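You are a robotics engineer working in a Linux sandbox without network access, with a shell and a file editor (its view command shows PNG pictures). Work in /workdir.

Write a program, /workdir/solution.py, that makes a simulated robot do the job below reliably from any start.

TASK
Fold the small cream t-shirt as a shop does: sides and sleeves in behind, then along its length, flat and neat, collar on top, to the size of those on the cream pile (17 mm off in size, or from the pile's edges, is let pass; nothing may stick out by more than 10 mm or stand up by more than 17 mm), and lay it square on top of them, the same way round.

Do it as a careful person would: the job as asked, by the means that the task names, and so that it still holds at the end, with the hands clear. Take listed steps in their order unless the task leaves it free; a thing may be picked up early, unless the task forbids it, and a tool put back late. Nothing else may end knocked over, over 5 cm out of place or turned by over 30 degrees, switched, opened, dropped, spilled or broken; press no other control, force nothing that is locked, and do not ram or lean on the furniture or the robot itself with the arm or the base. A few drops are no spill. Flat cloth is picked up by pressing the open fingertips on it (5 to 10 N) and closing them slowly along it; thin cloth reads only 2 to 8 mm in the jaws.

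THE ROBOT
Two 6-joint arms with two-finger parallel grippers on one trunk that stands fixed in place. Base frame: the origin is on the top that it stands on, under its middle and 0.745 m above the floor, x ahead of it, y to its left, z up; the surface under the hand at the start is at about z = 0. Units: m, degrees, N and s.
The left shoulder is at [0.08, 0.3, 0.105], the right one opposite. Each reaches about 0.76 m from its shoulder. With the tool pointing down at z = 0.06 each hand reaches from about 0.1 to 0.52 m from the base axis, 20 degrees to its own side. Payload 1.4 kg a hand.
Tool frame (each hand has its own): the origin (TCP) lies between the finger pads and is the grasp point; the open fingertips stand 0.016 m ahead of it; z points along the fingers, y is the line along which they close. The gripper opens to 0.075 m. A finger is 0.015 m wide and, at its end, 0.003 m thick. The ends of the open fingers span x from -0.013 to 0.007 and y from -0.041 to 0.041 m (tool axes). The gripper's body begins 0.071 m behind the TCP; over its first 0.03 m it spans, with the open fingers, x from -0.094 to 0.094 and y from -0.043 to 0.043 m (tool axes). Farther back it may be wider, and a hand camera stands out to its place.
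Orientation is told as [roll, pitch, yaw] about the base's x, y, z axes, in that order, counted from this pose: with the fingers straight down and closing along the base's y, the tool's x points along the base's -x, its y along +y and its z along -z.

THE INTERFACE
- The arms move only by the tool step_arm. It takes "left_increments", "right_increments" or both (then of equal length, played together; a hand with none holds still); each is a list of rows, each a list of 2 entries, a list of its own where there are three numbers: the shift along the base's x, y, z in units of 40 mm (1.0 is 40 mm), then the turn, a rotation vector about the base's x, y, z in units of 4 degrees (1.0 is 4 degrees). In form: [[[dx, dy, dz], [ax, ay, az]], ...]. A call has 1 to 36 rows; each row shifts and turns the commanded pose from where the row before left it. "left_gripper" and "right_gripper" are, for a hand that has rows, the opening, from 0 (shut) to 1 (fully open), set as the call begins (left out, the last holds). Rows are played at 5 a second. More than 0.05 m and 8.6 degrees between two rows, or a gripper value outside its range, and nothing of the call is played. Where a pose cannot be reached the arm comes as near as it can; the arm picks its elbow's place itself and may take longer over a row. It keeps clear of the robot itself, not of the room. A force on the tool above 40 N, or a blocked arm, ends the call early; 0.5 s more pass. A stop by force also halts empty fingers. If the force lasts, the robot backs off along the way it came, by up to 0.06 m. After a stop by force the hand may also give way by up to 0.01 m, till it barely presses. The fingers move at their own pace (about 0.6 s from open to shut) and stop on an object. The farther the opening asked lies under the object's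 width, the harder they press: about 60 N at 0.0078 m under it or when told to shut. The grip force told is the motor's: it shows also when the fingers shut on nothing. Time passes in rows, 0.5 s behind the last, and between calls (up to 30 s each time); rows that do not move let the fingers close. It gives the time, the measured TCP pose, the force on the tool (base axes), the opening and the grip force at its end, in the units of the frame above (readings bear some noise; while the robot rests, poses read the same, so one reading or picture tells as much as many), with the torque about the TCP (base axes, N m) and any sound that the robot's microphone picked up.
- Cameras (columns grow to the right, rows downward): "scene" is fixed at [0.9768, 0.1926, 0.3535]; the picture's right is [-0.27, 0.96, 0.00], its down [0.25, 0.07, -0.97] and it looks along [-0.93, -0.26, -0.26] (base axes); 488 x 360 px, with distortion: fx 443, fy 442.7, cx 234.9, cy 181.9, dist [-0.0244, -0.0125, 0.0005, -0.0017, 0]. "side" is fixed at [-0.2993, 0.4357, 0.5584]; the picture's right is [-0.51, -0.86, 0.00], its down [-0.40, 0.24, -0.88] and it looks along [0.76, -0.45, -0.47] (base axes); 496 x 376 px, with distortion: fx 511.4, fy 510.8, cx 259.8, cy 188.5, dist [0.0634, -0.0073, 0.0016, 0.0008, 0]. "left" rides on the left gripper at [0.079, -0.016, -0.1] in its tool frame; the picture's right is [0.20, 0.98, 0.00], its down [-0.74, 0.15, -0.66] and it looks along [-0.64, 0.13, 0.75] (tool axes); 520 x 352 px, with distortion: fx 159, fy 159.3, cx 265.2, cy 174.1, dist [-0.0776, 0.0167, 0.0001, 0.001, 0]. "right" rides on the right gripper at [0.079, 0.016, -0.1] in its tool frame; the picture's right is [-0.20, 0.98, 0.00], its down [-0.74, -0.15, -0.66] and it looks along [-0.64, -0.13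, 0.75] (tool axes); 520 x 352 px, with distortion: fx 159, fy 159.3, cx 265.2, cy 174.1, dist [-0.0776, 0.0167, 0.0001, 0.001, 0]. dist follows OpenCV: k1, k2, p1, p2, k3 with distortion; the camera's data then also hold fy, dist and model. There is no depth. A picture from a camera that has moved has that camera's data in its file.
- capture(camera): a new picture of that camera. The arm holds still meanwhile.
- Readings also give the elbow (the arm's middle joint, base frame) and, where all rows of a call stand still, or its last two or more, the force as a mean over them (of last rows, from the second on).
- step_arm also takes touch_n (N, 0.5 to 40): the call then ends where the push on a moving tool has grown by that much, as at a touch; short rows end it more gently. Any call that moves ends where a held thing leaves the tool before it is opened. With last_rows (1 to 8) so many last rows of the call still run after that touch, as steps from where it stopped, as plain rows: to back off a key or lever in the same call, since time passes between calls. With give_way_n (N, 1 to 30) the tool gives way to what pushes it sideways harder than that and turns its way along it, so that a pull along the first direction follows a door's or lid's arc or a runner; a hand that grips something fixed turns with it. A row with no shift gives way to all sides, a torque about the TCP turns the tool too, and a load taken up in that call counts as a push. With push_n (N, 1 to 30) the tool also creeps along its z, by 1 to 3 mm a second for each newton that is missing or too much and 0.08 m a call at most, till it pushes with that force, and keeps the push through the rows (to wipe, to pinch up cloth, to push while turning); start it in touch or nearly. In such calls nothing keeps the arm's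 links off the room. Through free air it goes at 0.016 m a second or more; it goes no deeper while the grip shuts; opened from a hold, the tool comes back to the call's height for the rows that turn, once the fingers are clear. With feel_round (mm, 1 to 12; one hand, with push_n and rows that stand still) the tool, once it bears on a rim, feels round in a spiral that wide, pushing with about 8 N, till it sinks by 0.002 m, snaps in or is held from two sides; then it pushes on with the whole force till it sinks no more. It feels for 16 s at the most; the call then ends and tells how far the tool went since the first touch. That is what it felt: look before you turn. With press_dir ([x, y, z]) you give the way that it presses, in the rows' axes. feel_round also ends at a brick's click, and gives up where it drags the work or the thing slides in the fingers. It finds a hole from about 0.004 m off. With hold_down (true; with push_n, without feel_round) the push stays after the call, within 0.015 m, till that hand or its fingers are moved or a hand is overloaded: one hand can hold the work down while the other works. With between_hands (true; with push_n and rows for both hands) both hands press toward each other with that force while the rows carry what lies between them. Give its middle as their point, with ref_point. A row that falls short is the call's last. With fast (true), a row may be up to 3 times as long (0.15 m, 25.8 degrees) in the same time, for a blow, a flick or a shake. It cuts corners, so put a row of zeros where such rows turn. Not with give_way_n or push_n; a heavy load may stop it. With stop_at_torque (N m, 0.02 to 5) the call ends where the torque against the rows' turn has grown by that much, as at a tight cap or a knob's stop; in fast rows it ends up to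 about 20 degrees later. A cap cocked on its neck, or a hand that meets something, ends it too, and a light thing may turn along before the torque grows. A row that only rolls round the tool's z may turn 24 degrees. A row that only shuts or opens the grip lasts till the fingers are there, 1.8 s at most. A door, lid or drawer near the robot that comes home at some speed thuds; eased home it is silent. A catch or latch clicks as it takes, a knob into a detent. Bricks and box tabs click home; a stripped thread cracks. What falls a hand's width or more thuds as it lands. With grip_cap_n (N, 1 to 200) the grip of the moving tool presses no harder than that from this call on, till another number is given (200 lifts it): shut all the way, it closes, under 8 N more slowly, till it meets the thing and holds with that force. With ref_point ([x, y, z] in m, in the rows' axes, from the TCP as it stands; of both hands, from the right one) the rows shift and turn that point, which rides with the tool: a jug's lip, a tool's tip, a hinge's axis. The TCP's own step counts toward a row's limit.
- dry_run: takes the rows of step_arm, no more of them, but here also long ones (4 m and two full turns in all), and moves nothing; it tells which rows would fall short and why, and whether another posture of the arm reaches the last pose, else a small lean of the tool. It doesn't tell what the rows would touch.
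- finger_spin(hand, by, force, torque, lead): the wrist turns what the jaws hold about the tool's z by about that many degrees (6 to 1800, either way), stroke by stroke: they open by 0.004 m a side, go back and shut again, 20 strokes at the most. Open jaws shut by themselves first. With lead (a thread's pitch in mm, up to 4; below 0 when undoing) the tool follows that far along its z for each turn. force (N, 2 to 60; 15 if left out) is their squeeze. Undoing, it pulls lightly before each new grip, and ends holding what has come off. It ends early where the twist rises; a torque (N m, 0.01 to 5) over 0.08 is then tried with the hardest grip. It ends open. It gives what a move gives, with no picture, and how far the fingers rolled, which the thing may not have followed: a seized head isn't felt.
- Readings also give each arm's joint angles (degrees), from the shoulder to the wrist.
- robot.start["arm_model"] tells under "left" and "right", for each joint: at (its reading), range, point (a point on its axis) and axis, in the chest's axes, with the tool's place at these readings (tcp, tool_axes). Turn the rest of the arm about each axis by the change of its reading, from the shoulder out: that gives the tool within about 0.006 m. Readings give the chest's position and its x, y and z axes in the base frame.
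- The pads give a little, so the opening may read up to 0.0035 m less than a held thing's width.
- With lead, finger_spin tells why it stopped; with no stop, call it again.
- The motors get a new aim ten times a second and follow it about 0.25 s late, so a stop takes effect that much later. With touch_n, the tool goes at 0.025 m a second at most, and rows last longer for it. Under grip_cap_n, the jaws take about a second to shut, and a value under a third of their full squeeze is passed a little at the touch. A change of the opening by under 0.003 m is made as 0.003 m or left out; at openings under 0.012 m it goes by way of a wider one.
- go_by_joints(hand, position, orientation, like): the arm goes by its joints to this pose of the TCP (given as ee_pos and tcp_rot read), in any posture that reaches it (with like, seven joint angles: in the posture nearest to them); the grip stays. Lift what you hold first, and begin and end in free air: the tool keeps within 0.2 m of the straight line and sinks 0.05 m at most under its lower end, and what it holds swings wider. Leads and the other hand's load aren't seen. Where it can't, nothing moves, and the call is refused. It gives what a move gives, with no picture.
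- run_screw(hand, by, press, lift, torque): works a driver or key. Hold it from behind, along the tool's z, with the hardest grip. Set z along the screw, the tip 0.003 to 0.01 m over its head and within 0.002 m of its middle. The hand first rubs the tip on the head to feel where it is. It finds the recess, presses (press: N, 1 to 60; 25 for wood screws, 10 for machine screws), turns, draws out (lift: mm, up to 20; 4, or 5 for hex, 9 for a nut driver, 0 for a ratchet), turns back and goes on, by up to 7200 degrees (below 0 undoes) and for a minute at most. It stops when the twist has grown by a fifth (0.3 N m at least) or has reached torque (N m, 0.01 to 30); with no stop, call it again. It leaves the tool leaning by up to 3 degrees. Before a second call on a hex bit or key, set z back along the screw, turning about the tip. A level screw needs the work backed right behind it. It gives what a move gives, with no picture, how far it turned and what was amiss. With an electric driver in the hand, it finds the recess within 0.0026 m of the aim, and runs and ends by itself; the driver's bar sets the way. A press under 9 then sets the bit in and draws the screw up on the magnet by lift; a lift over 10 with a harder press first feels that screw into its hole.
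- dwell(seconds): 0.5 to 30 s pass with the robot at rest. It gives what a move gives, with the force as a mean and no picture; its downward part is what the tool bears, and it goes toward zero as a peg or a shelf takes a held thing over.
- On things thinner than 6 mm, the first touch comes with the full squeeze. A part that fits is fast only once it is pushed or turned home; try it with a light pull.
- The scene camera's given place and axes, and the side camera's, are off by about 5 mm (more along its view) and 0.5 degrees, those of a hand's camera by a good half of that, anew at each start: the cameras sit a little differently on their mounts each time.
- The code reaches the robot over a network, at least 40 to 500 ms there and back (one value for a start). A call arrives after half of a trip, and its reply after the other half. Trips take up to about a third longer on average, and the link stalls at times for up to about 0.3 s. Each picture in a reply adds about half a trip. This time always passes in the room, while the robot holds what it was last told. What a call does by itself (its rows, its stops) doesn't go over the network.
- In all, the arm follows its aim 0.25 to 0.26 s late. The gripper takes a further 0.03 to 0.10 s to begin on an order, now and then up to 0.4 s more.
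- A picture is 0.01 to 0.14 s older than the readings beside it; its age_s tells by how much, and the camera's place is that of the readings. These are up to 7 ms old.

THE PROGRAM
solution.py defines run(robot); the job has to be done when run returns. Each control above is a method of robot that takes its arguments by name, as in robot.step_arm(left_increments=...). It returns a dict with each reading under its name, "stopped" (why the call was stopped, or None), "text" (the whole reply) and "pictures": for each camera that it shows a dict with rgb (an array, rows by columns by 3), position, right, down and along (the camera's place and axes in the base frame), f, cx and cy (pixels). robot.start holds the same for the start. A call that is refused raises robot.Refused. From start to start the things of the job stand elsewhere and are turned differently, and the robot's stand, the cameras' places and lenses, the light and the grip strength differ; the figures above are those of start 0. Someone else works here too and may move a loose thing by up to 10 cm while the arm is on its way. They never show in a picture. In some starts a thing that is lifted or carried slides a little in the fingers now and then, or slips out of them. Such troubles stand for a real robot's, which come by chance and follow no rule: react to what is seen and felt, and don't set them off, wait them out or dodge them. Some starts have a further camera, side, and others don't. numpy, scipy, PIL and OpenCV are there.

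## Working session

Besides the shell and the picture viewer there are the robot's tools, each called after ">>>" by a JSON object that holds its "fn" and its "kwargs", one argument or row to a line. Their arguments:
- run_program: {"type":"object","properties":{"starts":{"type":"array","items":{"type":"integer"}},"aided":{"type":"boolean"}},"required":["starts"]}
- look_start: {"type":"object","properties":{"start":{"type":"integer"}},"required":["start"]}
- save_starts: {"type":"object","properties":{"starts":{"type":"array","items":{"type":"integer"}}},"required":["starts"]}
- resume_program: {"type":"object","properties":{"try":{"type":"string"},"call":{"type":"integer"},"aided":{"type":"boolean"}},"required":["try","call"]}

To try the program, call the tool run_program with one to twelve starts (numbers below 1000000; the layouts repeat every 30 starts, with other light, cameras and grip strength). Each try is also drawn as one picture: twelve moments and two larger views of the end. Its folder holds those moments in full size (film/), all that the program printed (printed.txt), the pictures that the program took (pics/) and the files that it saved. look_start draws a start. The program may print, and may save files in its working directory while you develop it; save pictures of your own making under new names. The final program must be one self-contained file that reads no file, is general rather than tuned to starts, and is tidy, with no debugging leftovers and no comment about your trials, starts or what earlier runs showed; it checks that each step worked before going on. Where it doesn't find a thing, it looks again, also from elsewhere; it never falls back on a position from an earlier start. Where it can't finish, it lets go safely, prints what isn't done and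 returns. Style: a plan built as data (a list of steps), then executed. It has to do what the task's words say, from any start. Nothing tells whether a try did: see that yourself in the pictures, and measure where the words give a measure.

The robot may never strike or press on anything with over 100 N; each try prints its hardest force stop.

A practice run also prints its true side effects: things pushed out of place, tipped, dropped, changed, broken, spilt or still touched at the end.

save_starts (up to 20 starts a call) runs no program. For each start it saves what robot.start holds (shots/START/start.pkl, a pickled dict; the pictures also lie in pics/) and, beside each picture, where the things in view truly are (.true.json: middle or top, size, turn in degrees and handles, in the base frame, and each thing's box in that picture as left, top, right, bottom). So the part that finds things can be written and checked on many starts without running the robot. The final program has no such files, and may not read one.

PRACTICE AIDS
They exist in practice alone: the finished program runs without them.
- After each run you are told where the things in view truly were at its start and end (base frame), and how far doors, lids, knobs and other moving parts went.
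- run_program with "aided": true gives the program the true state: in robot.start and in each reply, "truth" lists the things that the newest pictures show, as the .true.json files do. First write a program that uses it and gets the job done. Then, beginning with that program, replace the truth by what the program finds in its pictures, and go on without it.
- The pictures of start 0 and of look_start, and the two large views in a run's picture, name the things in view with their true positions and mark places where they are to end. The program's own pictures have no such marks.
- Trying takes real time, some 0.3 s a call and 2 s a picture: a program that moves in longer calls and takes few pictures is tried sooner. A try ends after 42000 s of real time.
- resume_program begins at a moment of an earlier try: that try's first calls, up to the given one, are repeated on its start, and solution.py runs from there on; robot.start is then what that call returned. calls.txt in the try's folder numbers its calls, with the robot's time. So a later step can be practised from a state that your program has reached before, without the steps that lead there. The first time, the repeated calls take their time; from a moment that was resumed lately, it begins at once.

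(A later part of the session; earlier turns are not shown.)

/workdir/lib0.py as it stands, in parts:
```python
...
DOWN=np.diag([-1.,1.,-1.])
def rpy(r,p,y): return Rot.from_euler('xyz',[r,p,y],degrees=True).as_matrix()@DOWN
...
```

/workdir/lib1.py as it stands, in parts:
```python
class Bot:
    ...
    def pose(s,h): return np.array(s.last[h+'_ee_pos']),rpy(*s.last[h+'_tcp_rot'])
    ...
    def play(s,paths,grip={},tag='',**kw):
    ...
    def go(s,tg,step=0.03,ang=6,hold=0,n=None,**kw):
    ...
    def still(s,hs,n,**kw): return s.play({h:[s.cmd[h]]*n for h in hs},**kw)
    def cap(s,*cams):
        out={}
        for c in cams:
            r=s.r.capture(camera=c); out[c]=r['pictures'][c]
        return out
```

View /workdir/v/a.jpg

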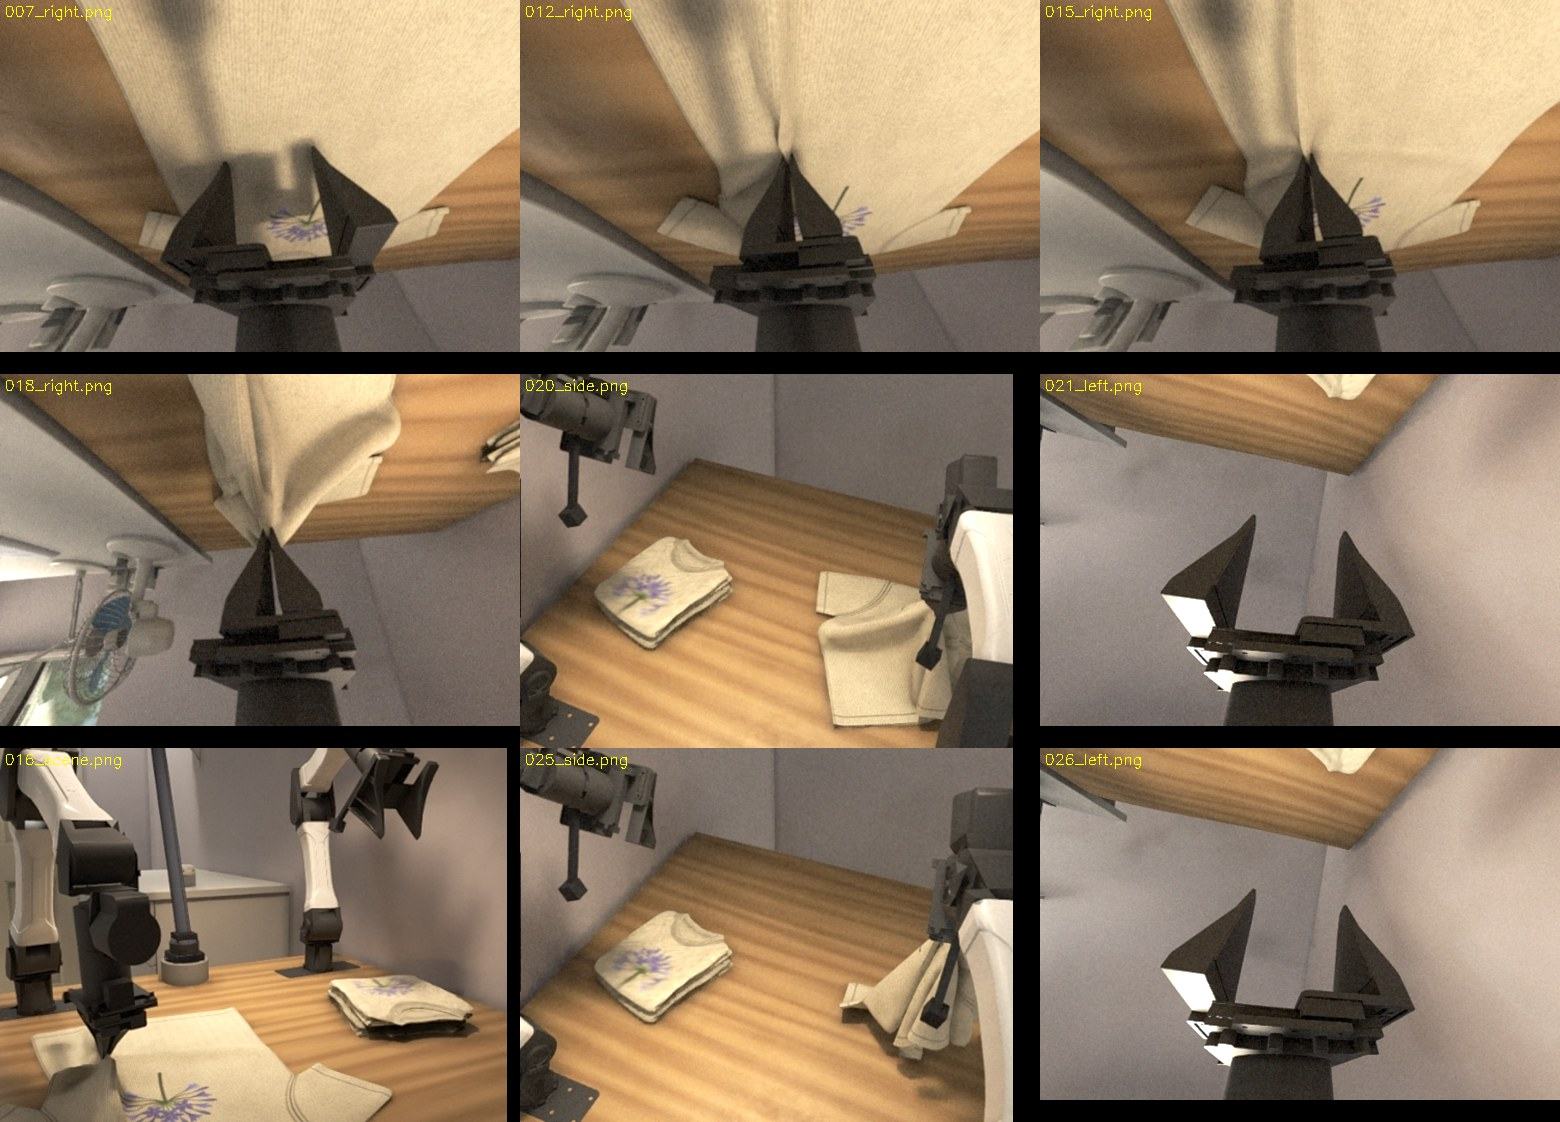

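```bash
cd /workdir; cat > lay.py <<'E'
import json,glob,pickle,numpy as np
def layout(s):
    th={}
    for f in sorted(glob.glob(f'/workdir/shots/{s%30}/pics/*.true.json')):
        for t in json.load(open(f))['things']: th[(t['name'],tuple(t['centre']))]=t
    sh=[t for t in th.values() if 'neck' in t][0]
    pile=max([t for t in th.values() if 'folded' in t['name']],key=lambda t:t['centre'][2])
    off=[t for t in th.values() if 'offcut' in t['name']]
    return sh,pile,off[0]['centre'] if off else None
if __name__=='__main__':
  for s in range(30):
    sh,p,off=layout(s); a=np.radians(p['yaw']+90); d=np.array([np.cos(a),np.sin(a)]); n=np.array([-d[1],d[0]]); c=np.array(p['centre'][:2])
    sg=np.sign(c[1]); own=np.array([.06,.3*sg]); oth=np.array([.06,-.3*sg]); n*=np.sign(n[1])*sg
    f=lambda q,b:'(%.2f %5.2f r%.2f)'%(q[0],q[1],np.linalg.norm(q-b))
    print(s,'dir %4.0f'%np.degrees(a),'fold out',f(c-.11*d+.075*n,own),'in',f(c-.11*d-.075*n,oth),'collar out',f(c+.09*d+.075*n,own),'in',f(c+.09*d-.075*n,oth),off[:2])
E
python3 lay.py
cat > e2.py <<'E'
def run(robot):
    b=Bot(robot)
    def dry(tg):
        a={}
        for h,(p,R) in tg.items():
            p0,R0=b.cmd[h]
            a[h+'_increments']=[[((np.array(p)-p0)/0.04).tolist(),(Rot.from_matrix(R@R0.T).as_rotvec(degrees=True)/4).tolist()]]
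        try: r=robot.dry_run(**a)
        except robot.Refused as e: print('refused',e); return
        return r
    print('wall',time.time()%10000)
    r=dry({'left':([0.2,0.3,0.06],rpy(0,0,0))}); print(r)
    for x,y in ((0.18,0.3),(0.16,0.3),(0.14,0.3),(0.125,0.29),(0.16,0.36),(0.15,0.41)):
        for o in ((0,0,0),(0,0,-90),(0,0,90),(0,-25,-90),(0,-25,-60),(0,15,-90),(0,-25,90)):
            r=dry({'left':([x,y,0.07],rpy(*o))}); print(x,y,o,r['text'][:400].replace('\n',' | '))
    print('wall',time.time()%10000)
E
cat lib0.py lib1.py e2.py > solution.py
```

```text
0 dir  175 fold out (0.60 -0.36 r0.54) in (0.61 -0.21 r0.75) collar out (0.40 -0.34 r0.34) in (0.41 -0.19 r0.61) [0.42, 0.58]
1 dir  -16 fold out (0.28  0.35 r0.22) in (0.24  0.21 r0.54) collar out (0.47  0.30 r0.41) in (0.43  0.15 r0.58) [0.28, -0.63]
2 dir  159 fold out (0.41 -0.42 r0.37) in (0.47 -0.28 r0.70) collar out (0.23 -0.34 r0.17) in (0.28 -0.20 r0.55) [0.37, 0.53]
3 dir   16 fold out (0.16  0.37 r0.12) in (0.20  0.23 r0.55) collar out (0.35  0.43 r0.32) in (0.40  0.28 r0.67) [0.28, -0.58]
4 dir    7 fold out (0.23  0.33 r0.17) in (0.25  0.18 r0.51) collar out (0.43  0.35 r0.37) in (0.45  0.20 r0.63) [0.28, -0.58]
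5 dir  -22 fold out (0.20  0.39 r0.17) in (0.14  0.26 r0.56) collar out (0.39  0.32 r0.33) in (0.33  0.18 r0.55) [0.28, -0.58]
6 dir    9 fold out (0.13  0.29 r0.07) in (0.16  0.14 r0.45) collar out (0.33  0.32 r0.27) in (0.35  0.17 r0.55) [0.28, -0.58]
7 dir   -9 fold out (0.26  0.39 r0.22) in (0.24  0.24 r0.57) collar out (0.46  0.36 r0.40) in (0.44  0.21 r0.63) [0.18, -0.58]
8 dir   -4 fold out (0.20  0.43 r0.19) in (0.19  0.28 r0.60) collar out (0.40  0.42 r0.36) in (0.39  0.27 r0.66) [0.23, -0.53]
9 dir    7 fold out (0.19  0.33 r0.13) in (0.20  0.19 r0.51) collar out (0.39  0.36 r0.33) in (0.40  0.21 r0.61) [0.28, -0.58]
10 dir    7 fold out (0.26  0.41 r0.23) in (0.28  0.26 r0.60) collar out (0.46  0.43 r0.42) in (0.48  0.28 r0.72) [0.23, -0.53]
11 dir   20 fold out (0.27  0.36 r0.22) in (0.32  0.22 r0.59) collar out (0.46  0.43 r0.42) in (0.51  0.29 r0.74) [0.23, -0.53]
12 dir  188 fold out (0.49 -0.43 r0.45) in (0.47 -0.28 r0.72) collar out (0.30 -0.46 r0.29) in (0.28 -0.31 r0.65) [0.37, 0.53]
13 dir    3 fold out (0.16  0.37 r0.12) in (0.17  0.22 r0.53) collar out (0.36  0.38 r0.31) in (0.37  0.23 r0.62) [0.28, -0.58]
14 dir   -3 fold out (0.17  0.32 r0.11) in (0.16  0.17 r0.48) collar out (0.37  0.31 r0.31) in (0.36  0.16 r0.55) [0.28, -0.58]
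15 dir  174 fold out (0.50 -0.45 r0.47) in (0.52 -0.30 r0.76) collar out (0.31 -0.43 r0.28) in (0.32 -0.28 r0.64) [0.37, 0.53]
16 dir   -4 fold out (0.17  0.30 r0.11) in (0.16  0.15 r0.47) collar out (0.37  0.29 r0.31) in (0.36  0.14 r0.53) [0.28, -0.58]
17 dir   32 fold out (0.17  0.29 r0.11) in (0.25  0.16 r0.50) collar out (0.34  0.39 r0.29) in (0.42  0.26 r0.67) [0.28, -0.58]
18 dir    0 fold out (0.17  0.42 r0.16) in (0.17  0.27 r0.58) collar out (0.36  0.42 r0.33) in (0.36  0.27 r0.65) [0.23, -0.53]
19 dir  -13 fold out (0.18  0.37 r0.14) in (0.14  0.23 r0.53) collar out (0.37  0.33 r0.31) in (0.34  0.18 r0.56) [0.28, -0.58]
20 dir  164 fold out (0.55 -0.31 r0.49) in (0.59 -0.16 r0.71) collar out (0.36 -0.25 r0.30) in (0.40 -0.11 r0.53) [0.42, 0.58]
21 dir   14 fold out (0.15  0.36 r0.11) in (0.19  0.22 r0.53) collar out (0.35  0.41 r0.31) in (0.38  0.27 r0.65) [0.23, -0.53]
22 dir  -19 fold out (0.32  0.39 r0.28) in (0.27  0.25 r0.59) collar out (0.51  0.33 r0.45) in (0.46  0.18 r0.63) [0.28, -0.58]
23 dir    8 fold out (0.15  0.39 r0.13) in (0.17  0.24 r0.55) collar out (0.35  0.42 r0.31) in (0.37  0.27 r0.65) [0.28, -0.58]
24 dir    0 fold out (0.18  0.41 r0.16) in (0.18  0.26 r0.57) collar out (0.38  0.41 r0.34) in (0.38  0.26 r0.64) [0.28, -0.58]
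25 dir   13 fold out (0.17  0.31 r0.11) in (0.20  0.17 r0.49) collar out (0.36  0.36 r0.31) in (0.40  0.21 r0.61) [0.28, -0.58]
26 dir    5 fold out (0.18  0.37 r0.14) in (0.19  0.22 r0.54) collar out (0.38  0.39 r0.33) in (0.39  0.24 r0.63) [0.23, -0.53]
27 dir   15 fold out (0.15  0.31 r0.09) in (0.19  0.16 r0.48) collar out (0.34  0.36 r0.29) in (0.38  0.21 r0.61) [0.28, -0.63]
28 dir   33 fold out (0.22  0.35 r0.17) in (0.30  0.23 r0.58) collar out (0.39  0.46 r0.37) in (0.47  0.34 r0.76) [0.23, -0.53]
29 dir  156 fold out (0.54 -0.36 r0.48) in (0.60 -0.22 r0.75) collar out (0.36 -0.28 r0.30) in (0.42 -0.14 r0.57) [0.42, 0.58]
```

>>> {"fn": "run_program", "kwargs": {
  "starts": [6,12]
}}

```text
start 6: the program ran to its end; ended at 9 s after 43 calls; force stops 0; side effects: none; picture: runs/005_start6/film.png
truly, at the start (base frame, m): small cream t-shirt middle [0.44, -0.145, 0.002], its own corners (two of the hem, then the upper outer ends) [[0.22, 0.036, 0.002], [0.198, -0.296, 0.002], [0.537, -0.405, 0.003], [0.572, 0.099, 0.003]], the middle of its top edge [0.643, -0.159, 0.002], 100% lying open; folded cream t-shirt middle [0.252, 0.23, 0.031], turned -81.0 degrees; folded cream t-shirt middle [0.254, 0.227, 0.01], turned -83.0 degrees; paper offcut middle [0.28, -0.58, 0.015], its own corners [[0.223, -0.545, 0.015], [0.218, -0.605, 0.015], [0.337, -0.615, 0.015], [0.342, -0.555, 0.015]], 100% lying open; desk fan middle [0.702, -0.595, 0.215], turned -20.0 degrees
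truly, at the end (base frame, m): small cream t-shirt middle [0.44, -0.145, 0.002], its own corners (two of the hem, then the upper outer ends) [[0.22, 0.036, 0.002], [0.198, -0.296, 0.002], [0.537, -0.405, 0.003], [0.572, 0.099, 0.003]], the middle of its top edge [0.643, -0.159, 0.002], 100% lying open; folded cream t-shirt middle [0.252, 0.23, 0.031], turned -81.0 degrees; folded cream t-shirt middle [0.254, 0.227, 0.01], turned -83.0 degrees; paper offcut middle [0.28, -0.58, 0.015], its own corners [[0.223, -0.545, 0.015], [0.218, -0.605, 0.015], [0.337, -0.615, 0.015], [0.342, -0.555, 0.015]], 100% lying open; desk fan middle [0.702, -0.595, 0.215], turned -20.0 degrees
rned by [-15.0, 0.0, 0.0] degrees about the base axes)
0.16 0.36 (0, 0, -90) left hand would fall short: row 1 (row 1: the arm would meet the robot's body; short by 0.02 m and 7.0 degrees; no clear posture reaches the last pose from here; it does with the tool turned by [0.0, 30.0, 0.0] degrees about the base axes)
0.16 0.36 (0, 0, 90) every row is in reach
0.16 0.36 (0, -25, -90) left hand would fall short: row 1 (row 1: joint 6 at its end (1 is at the shoulder); short by 0.021 m and 8.0 degrees; no clear posture reaches the last pose from here)
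0.16 0.36 (0, -25, -60) left hand would fall short: row 1 (row 1: the arm would meet the robot's body; short by 0.016 m and 4.0 degrees; no clear posture reaches the last pose from here; it does with the tool turned by [-7.0, 12.0, -6.0] degrees about the base axes)
0.16 0.36 (0, 15, -90) left hand would fall short: row 1 (row 1: the arm would meet the robot's body; short by 0.022 m and 8.0 degrees; no clear posture reaches the last pose from here; it does with the tool turned by [0.0, 29.0, 8.0] degrees about the base axes)
0.16 0.36 (0, -25, 90) left hand would fall short: row 1 (row 1: the arm would meet the robot's body; short by 0.016 m and 6.0 degrees; no clear posture reaches the last pose from here; it does with the tool turned by [-11.0, 10.0, 4.0] degrees about the base axes)
0.15 0.41 (0, 0, 0) every row is in reach
0.15 0.41 (0, 0, -90) left hand would fall short: row 1 (row 1: the arm would meet the robot's body; short by 0.025 m and 8.0 degrees; no clear posture reaches the last pose from here; it does with the tool turned by [0.0, 30.0, 0.0] degrees about the base axes)
0.15 0.41 (0, 0, 90) every row is in reach
0.15 0.41 (0, -25, -90) left hand would fall short: row 1 (row 1: joint 6 at its end (1 is at the shoulder); short by 0.044 m and 14.0 degrees; no clear posture reaches the last pose from here)
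0.15 0.41 (0, -25, -60) left hand would fall short: row 1 (row 1: joint 6 at its end (1 is at the shoulder); short by 0.009 m and 2.0 degrees; no clear posture reaches the last pose from here; it does with the tool turned by [4.0, 14.0, -4.0] degrees about the base axes)
0.15 0.41 (0, 15, -90) left hand would fall short: row 1 (row 1: the arm would meet the robot's body; short by 0.032 m and 10.0 degrees; no clear posture reaches the last pose from here; it does with the tool turned by [-21.0, 20.0, 5.0] degrees about the base axes)
0.15 0.41 (0, -25, 90) every row is in reach
wall 1291.1369180679321

start 12: the program ran to its end; ended at 10 s after 43 calls; force stops 0; side effects: none; picture: runs/005_start12/film.png
truly, at the start (base frame, m): small cream t-shirt middle [0.319, 0.065, 0.002], its own corners (two of the hem, then the upper outer ends) [[0.552, -0.1, 0.002], [0.549, 0.233, 0.002], [0.202, 0.316, 0.003], [0.206, -0.188, 0.003]], the middle of its top edge [0.116, 0.064, 0.002], 100% lying open; folded cream t-shirt middle [0.375, -0.373, 0.031], turned 98.0 degrees; folded cream t-shirt middle [0.373, -0.37, 0.01], turned 96.0 degrees; paper offcut middle [0.37, 0.53, 0.015], its own corners [[0.427, 0.495, 0.015], [0.432, 0.555, 0.015], [0.313, 0.565, 0.015], [0.308, 0.505, 0.015]], 100% lying open; blank watercolour sheet middle [0.355, 0.68, 0.015], its own corners [[0.445, 0.625, 0.015], [0.439, 0.744, 0.015], [0.265, 0.735, 0.015], [0.271, 0.616, 0.015]], 100% lying open
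truly, at the end (base frame, m): small cream t-shirt middle [0.319, 0.065, 0.002], its own corners (two of the hem, then the upper outer ends) [[0.552, -0.1, 0.002], [0.549, 0.233, 0.002], [0.202, 0.316, 0.003], [0.206, -0.188, 0.003]], the middle of its top edge [0.116, 0.064, 0.002], 100% lying open; folded cream t-shirt middle [0.375, -0.373, 0.031], turned 98.0 degrees; folded cream t-shirt middle [0.373, -0.37, 0.01], turned 96.0 degrees; paper offcut middle [0.37, 0.53, 0.015], its own corners [[0.427, 0.495, 0.015], [0.432, 0.555, 0.015], [0.313, 0.565, 0.015], [0.308, 0.505, 0.015]], 100% lying open; blank watercolour sheet middle [0.355, 0.68, 0.015], its own corners [[0.445, 0.625, 0.015], [0.439, 0.744, 0.015], [0.265, 0.735, 0.015], [0.271, 0.616, 0.015]], 100% lying open
urned by [-15.0, 0.0, 0.0] degrees about the base axes)
0.16 0.36 (0, 0, -90) left hand would fall short: row 1 (row 1: the arm would meet the robot's body; short by 0.02 m and 7.0 degrees; no clear posture reaches the last pose from here; it does with the tool turned by [0.0, 30.0, 0.0] degrees about the base axes)
0.16 0.36 (0, 0, 90) every row is in reach
0.16 0.36 (0, -25, -90) left hand would fall short: row 1 (row 1: joint 6 at its end (1 is at the shoulder); short by 0.021 m and 8.0 degrees; no clear posture reaches the last pose from here)
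0.16 0.36 (0, -25, -60) left hand would fall short: row 1 (row 1: the arm would meet the robot's body; short by 0.017 m and 4.0 degrees; no clear posture reaches the last pose from here; it does with the tool turned by [-7.0, 12.0, -6.0] degrees about the base axes)
0.16 0.36 (0, 15, -90) left hand would fall short: row 1 (row 1: the arm would meet the robot's body; short by 0.022 m and 8.0 degrees; no clear posture reaches the last pose from here; it does with the tool turned by [0.0, 29.0, 8.0] degrees about the base axes)
0.16 0.36 (0, -25, 90) left hand would fall short: row 1 (row 1: the arm would meet the robot's body; short by 0.015 m and 6.0 degrees; no clear posture reaches the last pose from here; it does with the tool turned by [-11.0, 10.0, 4.0] degrees about the base axes)
0.15 0.41 (0, 0, 0) every row is in reach
0.15 0.41 (0, 0, -90) left hand would fall short: row 1 (row 1: the arm would meet the robot's body; short by 0.024 m and 8.0 degrees; no clear posture reaches the last pose from here; it does with the tool turned by [0.0, 30.0, 0.0] degrees about the base axes)
0.15 0.41 (0, 0, 90) every row is in reach
0.15 0.41 (0, -25, -90) left hand would fall short: row 1 (row 1: joint 6 at its end (1 is at the shoulder); short by 0.044 m and 14.0 degrees; no clear posture reaches the last pose from here)
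0.15 0.41 (0, -25, -60) left hand would fall short: row 1 (row 1: joint 6 at its end (1 is at the shoulder); short by 0.009 m and 2.0 degrees; no clear posture reaches the last pose from here; it does with the tool turned by [4.0, 14.0, -4.0] degrees about the base axes)
0.15 0.41 (0, 15, -90) left hand would fall short: row 1 (row 1: the arm would meet the robot's body; short by 0.03 m and 10.0 degrees; no clear posture reaches the last pose from here; it does with the tool turned by [-21.0, 21.0, 5.0] degrees about the base axes)
0.15 0.41 (0, -25, 90) every row is in reach
wall 1292.0517747402191
```

```bash
cd /workdir; cut -c1-230 runs/005_start6/printed.txt | head -36; grep wall runs/005_start12/printed.txt
```

```text
wall 1283.605527639389
{'stopped': None, 'text': "left hand would fall short: row 1 (row 1: the arm would meet the robot's body; short by 0.008 m and 0.0 degrees; no clear posture reaches the last pose from here; it does with the tool turned by [-11.0, 
0.18 0.3 (0, 0, 0) left hand would fall short: row 1 (row 1: the arm would meet the robot's body; short by 0.015 m and 0.0 degrees; no clear posture reaches the last pose from here; it does with the tool turned by [-11.0, 11.0, 0.
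0.18 0.3 (0, 0, -90) left hand would fall short: row 1 (row 1: the arm would meet the robot's body; short by 0.003 m and 1.0 degrees; no clear posture reaches the last pose from here; it does with the tool turned by [0.0, 15.0, 0.
0.18 0.3 (0, 0, 90) left hand would fall short: row 1 (row 1: the arm would meet the robot's body; short by 0.006 m and 2.0 degrees; no clear posture reaches the last pose from here; it does with the tool turned by [-11.0, 11.0, 0
0.18 0.3 (0, -25, -90) left hand would fall short: row 1 (row 1: the arm would meet the robot's body; short by 0.006 m and 2.0 degrees; no clear posture reaches the last pose from here; it does with the tool turned by [0.0, 14.0, 
0.18 0.3 (0, -25, -60) left hand would fall short: row 1 (row 1: the arm would meet the robot's body; short by 0.012 m and 3.0 degrees; no clear posture reaches the last pose from here; it does with the tool turned by [-7.0, 12.0,
0.18 0.3 (0, 15, -90) every row is in reach
0.18 0.3 (0, -25, 90) left hand would fall short: row 1 (row 1: the arm would meet the robot's body; short by 0.006 m and 2.0 degrees; no clear posture reaches the last pose from here; it does with the tool turned by [-11.0, 10.0,
0.16 0.3 (0, 0, 0) left hand would fall short: row 1 (row 1: the arm would meet the robot's body; short by 0.032 m and 0.0 degrees; no clear posture reaches the last pose from here; it does with the tool turned by [11.0, 11.0, 0.0
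0.16 0.3 (0, 0, -90) left hand would fall short: row 1 (row 1: the arm would meet the robot's body; short by 0.024 m and 9.0 degrees; no clear posture reaches the last pose from here)
0.16 0.3 (0, 0, 90) left hand would fall short: row 1 (row 1: the arm would meet the robot's body; short by 0.025 m and 9.0 degrees; no clear posture reaches the last pose from here)
0.16 0.3 (0, -25, -90) left hand would fall short: row 1 (row 1: the arm would meet the robot's body; short by 0.028 m and 10.0 degrees; no clear posture reaches the last pose from here)
0.16 0.3 (0, -25, -60) left hand would fall short: row 1 (row 1: the arm would meet the robot's body; short by 0.027 m and 7.0 degrees; no clear posture reaches the last pose from here)
0.16 0.3 (0, 15, -90) left hand would fall short: row 1 (row 1: the arm would meet the robot's body; short by 0.021 m and 8.0 degrees; no clear posture reaches the last pose from here)
0.16 0.3 (0, -25, 90) left hand would fall short: row 1 (row 1: the arm would meet the robot's body; short by 0.027 m and 10.0 degrees; no clear posture reaches the last pose from here)
0.14 0.3 (0, 0, 0) left hand would fall short: row 1 (row 1: the arm would meet the robot's body; short by 0.05 m and 0.0 degrees; no clear posture reaches the last pose from here; it does with the tool turned by [21.0, 21.0, 0.0]
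0.14 0.3 (0, 0, -90) left hand would fall short: row 1 (row 1: the arm would meet the robot's body; short by 0.043 m and 14.0 degrees; no clear posture reaches the last pose from here)
0.14 0.3 (0, 0, 90) left hand would fall short: row 1 (row 1: the arm would meet the robot's body; short by 0.044 m and 15.0 degrees; no clear posture reaches the last pose from here)
0.14 0.3 (0, -25, -90) left hand would fall short: row 1 (row 1: the arm would meet the robot's body; short by 0.047 m and 16.0 degrees; no clear posture reaches the last pose from here)
0.14 0.3 (0, -25, -60) left hand would fall short: row 1 (row 1: the arm would meet the robot's body; short by 0.041 m and 10.0 degrees; no clear posture reaches the last pose from here)
0.14 0.3 (0, 15, -90) left hand would fall short: row 1 (row 1: the arm would meet the robot's body; short by 0.039 m and 13.0 degrees; no clear posture reaches the last pose from here)
0.14 0.3 (0, -25, 90) left hand would fall short: row 1 (row 1: the arm would meet the robot's body; short by 0.047 m and 16.0 degrees; no clear posture reaches the last pose from here)
0.125 0.29 (0, 0, 0) left hand would fall short: row 1 (row 1: the arm would meet the robot's body; short by 0.059 m and 0.0 degrees; no clear posture reaches the last pose from here; it does with the tool turned by [11.0, 11.0, 0
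0.125 0.29 (0, 0, -90) left hand would fall short: row 1 (row 1: the arm would meet the robot's body; short by 0.054 m and 17.0 degrees; no clear posture reaches the last pose from here)
0.125 0.29 (0, 0, 90) left hand would fall short: row 1 (row 1: the arm would meet the robot's body; short by 0.057 m and 18.0 degrees; no clear posture reaches the last pose from here)
0.125 0.29 (0, -25, -90) left hand would fall short: row 1 (row 1: the arm would meet the robot's body; short by 0.06 m and 20.0 degrees; no clear posture reaches the last pose from here)
0.125 0.29 (0, -25, -60) left hand would fall short: row 1 (row 1: the arm would meet the robot's body; short by 0.05 m and 12.0 degrees; no clear posture reaches the last pose from here)
0.125 0.29 (0, 15, -90) left hand would fall short: row 1 (row 1: the arm would meet the robot's body; short by 0.05 m and 16.0 degrees; no clear posture reaches the last pose from here)
0.125 0.29 (0, -25, 90) left hand would fall short: row 1 (row 1: the arm would meet the robot's body; short by 0.06 m and 20.0 degrees; no clear posture reaches the last pose from here)
0.16 0.36 (0, 0, 0) left hand would fall short: row 1 (row 1: the arm would meet the robot's body; short by 0.021 m and 0.0 degrees; no clear posture reaches the last pose from here; it does with the tool turned by [-15.0, 0.0, 0.
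0.16 0.36 (0, 0, -90) left hand would fall short: row 1 (row 1: the arm would meet the robot's body; short by 0.02 m and 7.0 degrees; no clear posture reaches the last pose from here; it does with the tool turned by [0.0, 30.0, 0.
0.16 0.36 (0, 0, 90) every row is in reach
0.16 0.36 (0, -25, -90) left hand would fall short: row 1 (row 1: joint 6 at its end (1 is at the shoulder); short by 0.021 m and 8.0 degrees; no clear posture reaches the last pose from here)
0.16 0.36 (0, -25, -60) left hand would fall short: row 1 (row 1: the arm would meet the robot's body; short by 0.016 m and 4.0 degrees; no clear posture reaches the last pose from here; it does with the tool turned by [-7.0, 12.0
0.16 0.36 (0, 15, -90) left hand would fall short: row 1 (row 1: the arm would meet the robot's body; short by 0.022 m and 8.0 degrees; no clear posture reaches the last pose from here; it does with the tool turned by [0.0, 29.0, 
wall 1283.767691373825
wall 1292.0517747402191
```

```bash
cd /workdir; cat > lib2.py <<'E'
import os
H=('left','right')
def orient(yaw,tilt=0,roll=0):
    return Rot.from_euler('ZXY',[yaw,roll,-tilt],degrees=True).as_matrix()@DOWN
def tcp(tip,R): return np.array(tip,float)-0.016*R[:,2]+0.003*R[:,0]
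def tip_of(b,h):
    p,R=b.pose(h); return p+0.016*R[:,2]-0.003*R[:,0]
def path(b,keys,speed=0.1,ang=25,hold=0,**kw):
    "keys: list of {hand:(tip,R)}"
    out={h:[] for h in keys[0]}; cur={h:b.cmd[h] for h in out}
    for k in keys:
        k={h:(tcp(*k[h]),k[h][1]) for h in out}
        n=max(1,*[int(np.ceil(max(np.linalg.norm(k[h][0]-cur[h][0])/speed,np.degrees(Rot.from_matrix(k[h][1]@cur[h][1].T).magnitude())/ang)*5-1e-6)) for h in out])
        for h in out:
            (p0,R0),(p,R)=cur[h],k[h]; w=Rot.from_matrix(R@R0.T).as_rotvec()
            out[h]+=[(p0+(p-p0)*i/n,Rot.from_rotvec(w*i/n).as_matrix()@R0) for i in range(1,n+1)]
        cur=k
    for h in out: out[h]+=[out[h][-1]]*hold
    return b.play(out,**kw)
def resync(b,hs):
    for h in hs:
        p,R=b.pose(h); b.cmd[h]=(p+[0,0,0.004],R)
def truth(r,name='small'):
    return [t for t in r.get('truth',[]) if name in t['name']]
E
cat > e3.py <<'E'
VAR={9:dict(op=1.0),13:dict(op=0.6),14:dict(op=0.4),16:dict(op=0.6,roll=35),24:dict(op=0.25),25:dict(op=0.6,push=4)}
CEN={9:(0.396,-0.146),13:(0.401,-0.145),14:(0.412,-0.131),16:(0.427,-0.122),24:(0.412,-0.088),25:(0.406,-0.14)}
def run(robot):
    b=Bot(robot); print(os.getcwd())
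    t=truth(robot.start)[0]
    k=min(CEN,key=lambda k:np.linalg.norm(np.array(CEN[k])-t['centre'][:2])); V=VAR[k]; print(k,V)
    c=np.array(t['own_corners']); N=np.array(t['neck']); v=(c[0]+c[1])/2-N; v/=np.linalg.norm(v)
    u=np.array([v[1],-v[0],0]); u*=np.sign(u[1]); N[2]=0; v[2]=0
    yaw=np.degrees(np.arctan2(-u[0],u[1])); Z=np.array([0,0,1.])
    G={'right':N+0.0945*u+0.03*v,'left':N+0.0945*u+0.412*v}
    def key(du,z,roll=0,tl=35): return {'right':(G['right']+du*u+z*Z,orient(yaw,tl,0)),'left':(G['left']+du*u+z*Z,orient(yaw,0,-roll))}
    path(b,[key(0,0.09)],speed=0.2,grip={h:V['op'] for h in H},tag='over')
    path(b,[key(0,0.02)],hold=2,tag='hover')
    b.cap('left','right')
    r=b.still(H,8,push_n=V.get('push',7),tag='push'); print(r['text'][-300:])
    r=b.still(H,8,push_n=V.get('push',7),grip={h:0 for h in H},tag='close')
    b.cap('left','right')
    b.go({h:(b.cmd[h][0]+[0,0,0.045],None) for h in H},step=0.015,hold=1,tag='raise'); resync(b,H)
    path(b,[key(-0.06,0.17,25,45)],hold=2,tag='lift')
    b.cap('left','right','scene','side')
    rl=V.get('roll',0)
    path(b,[key(0.02,0.09,20,45)],tag='sweep')
    b.cap('left','scene')
    path(b,[key(0.10,0.025,rl,42),key(0.12,0.015,rl,42)],hold=1,tag='sweep')
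    b.cap('left','right','scene','side')
    b.still(H,3,grip={h:0.35 for h in H},tag='open')
    path(b,[key(0.14,0.05,rl,42),key(0.14,0.12,15,45)],hold=1,tag='off')
    r=robot.capture(camera='left'); print(r['truth'])
    path(b,[{'left':([0.3,0.2,0.15],orient(-60,15)),'right':([0.33,-0.27,0.15],orient(60,15))}],speed=0.2,hold=2,tag='look')
    b.cap('left','right','scene','side')
E
cat lib0.py lib1.py lib2.py e3.py > solution.py
```

```text
(no output)
```

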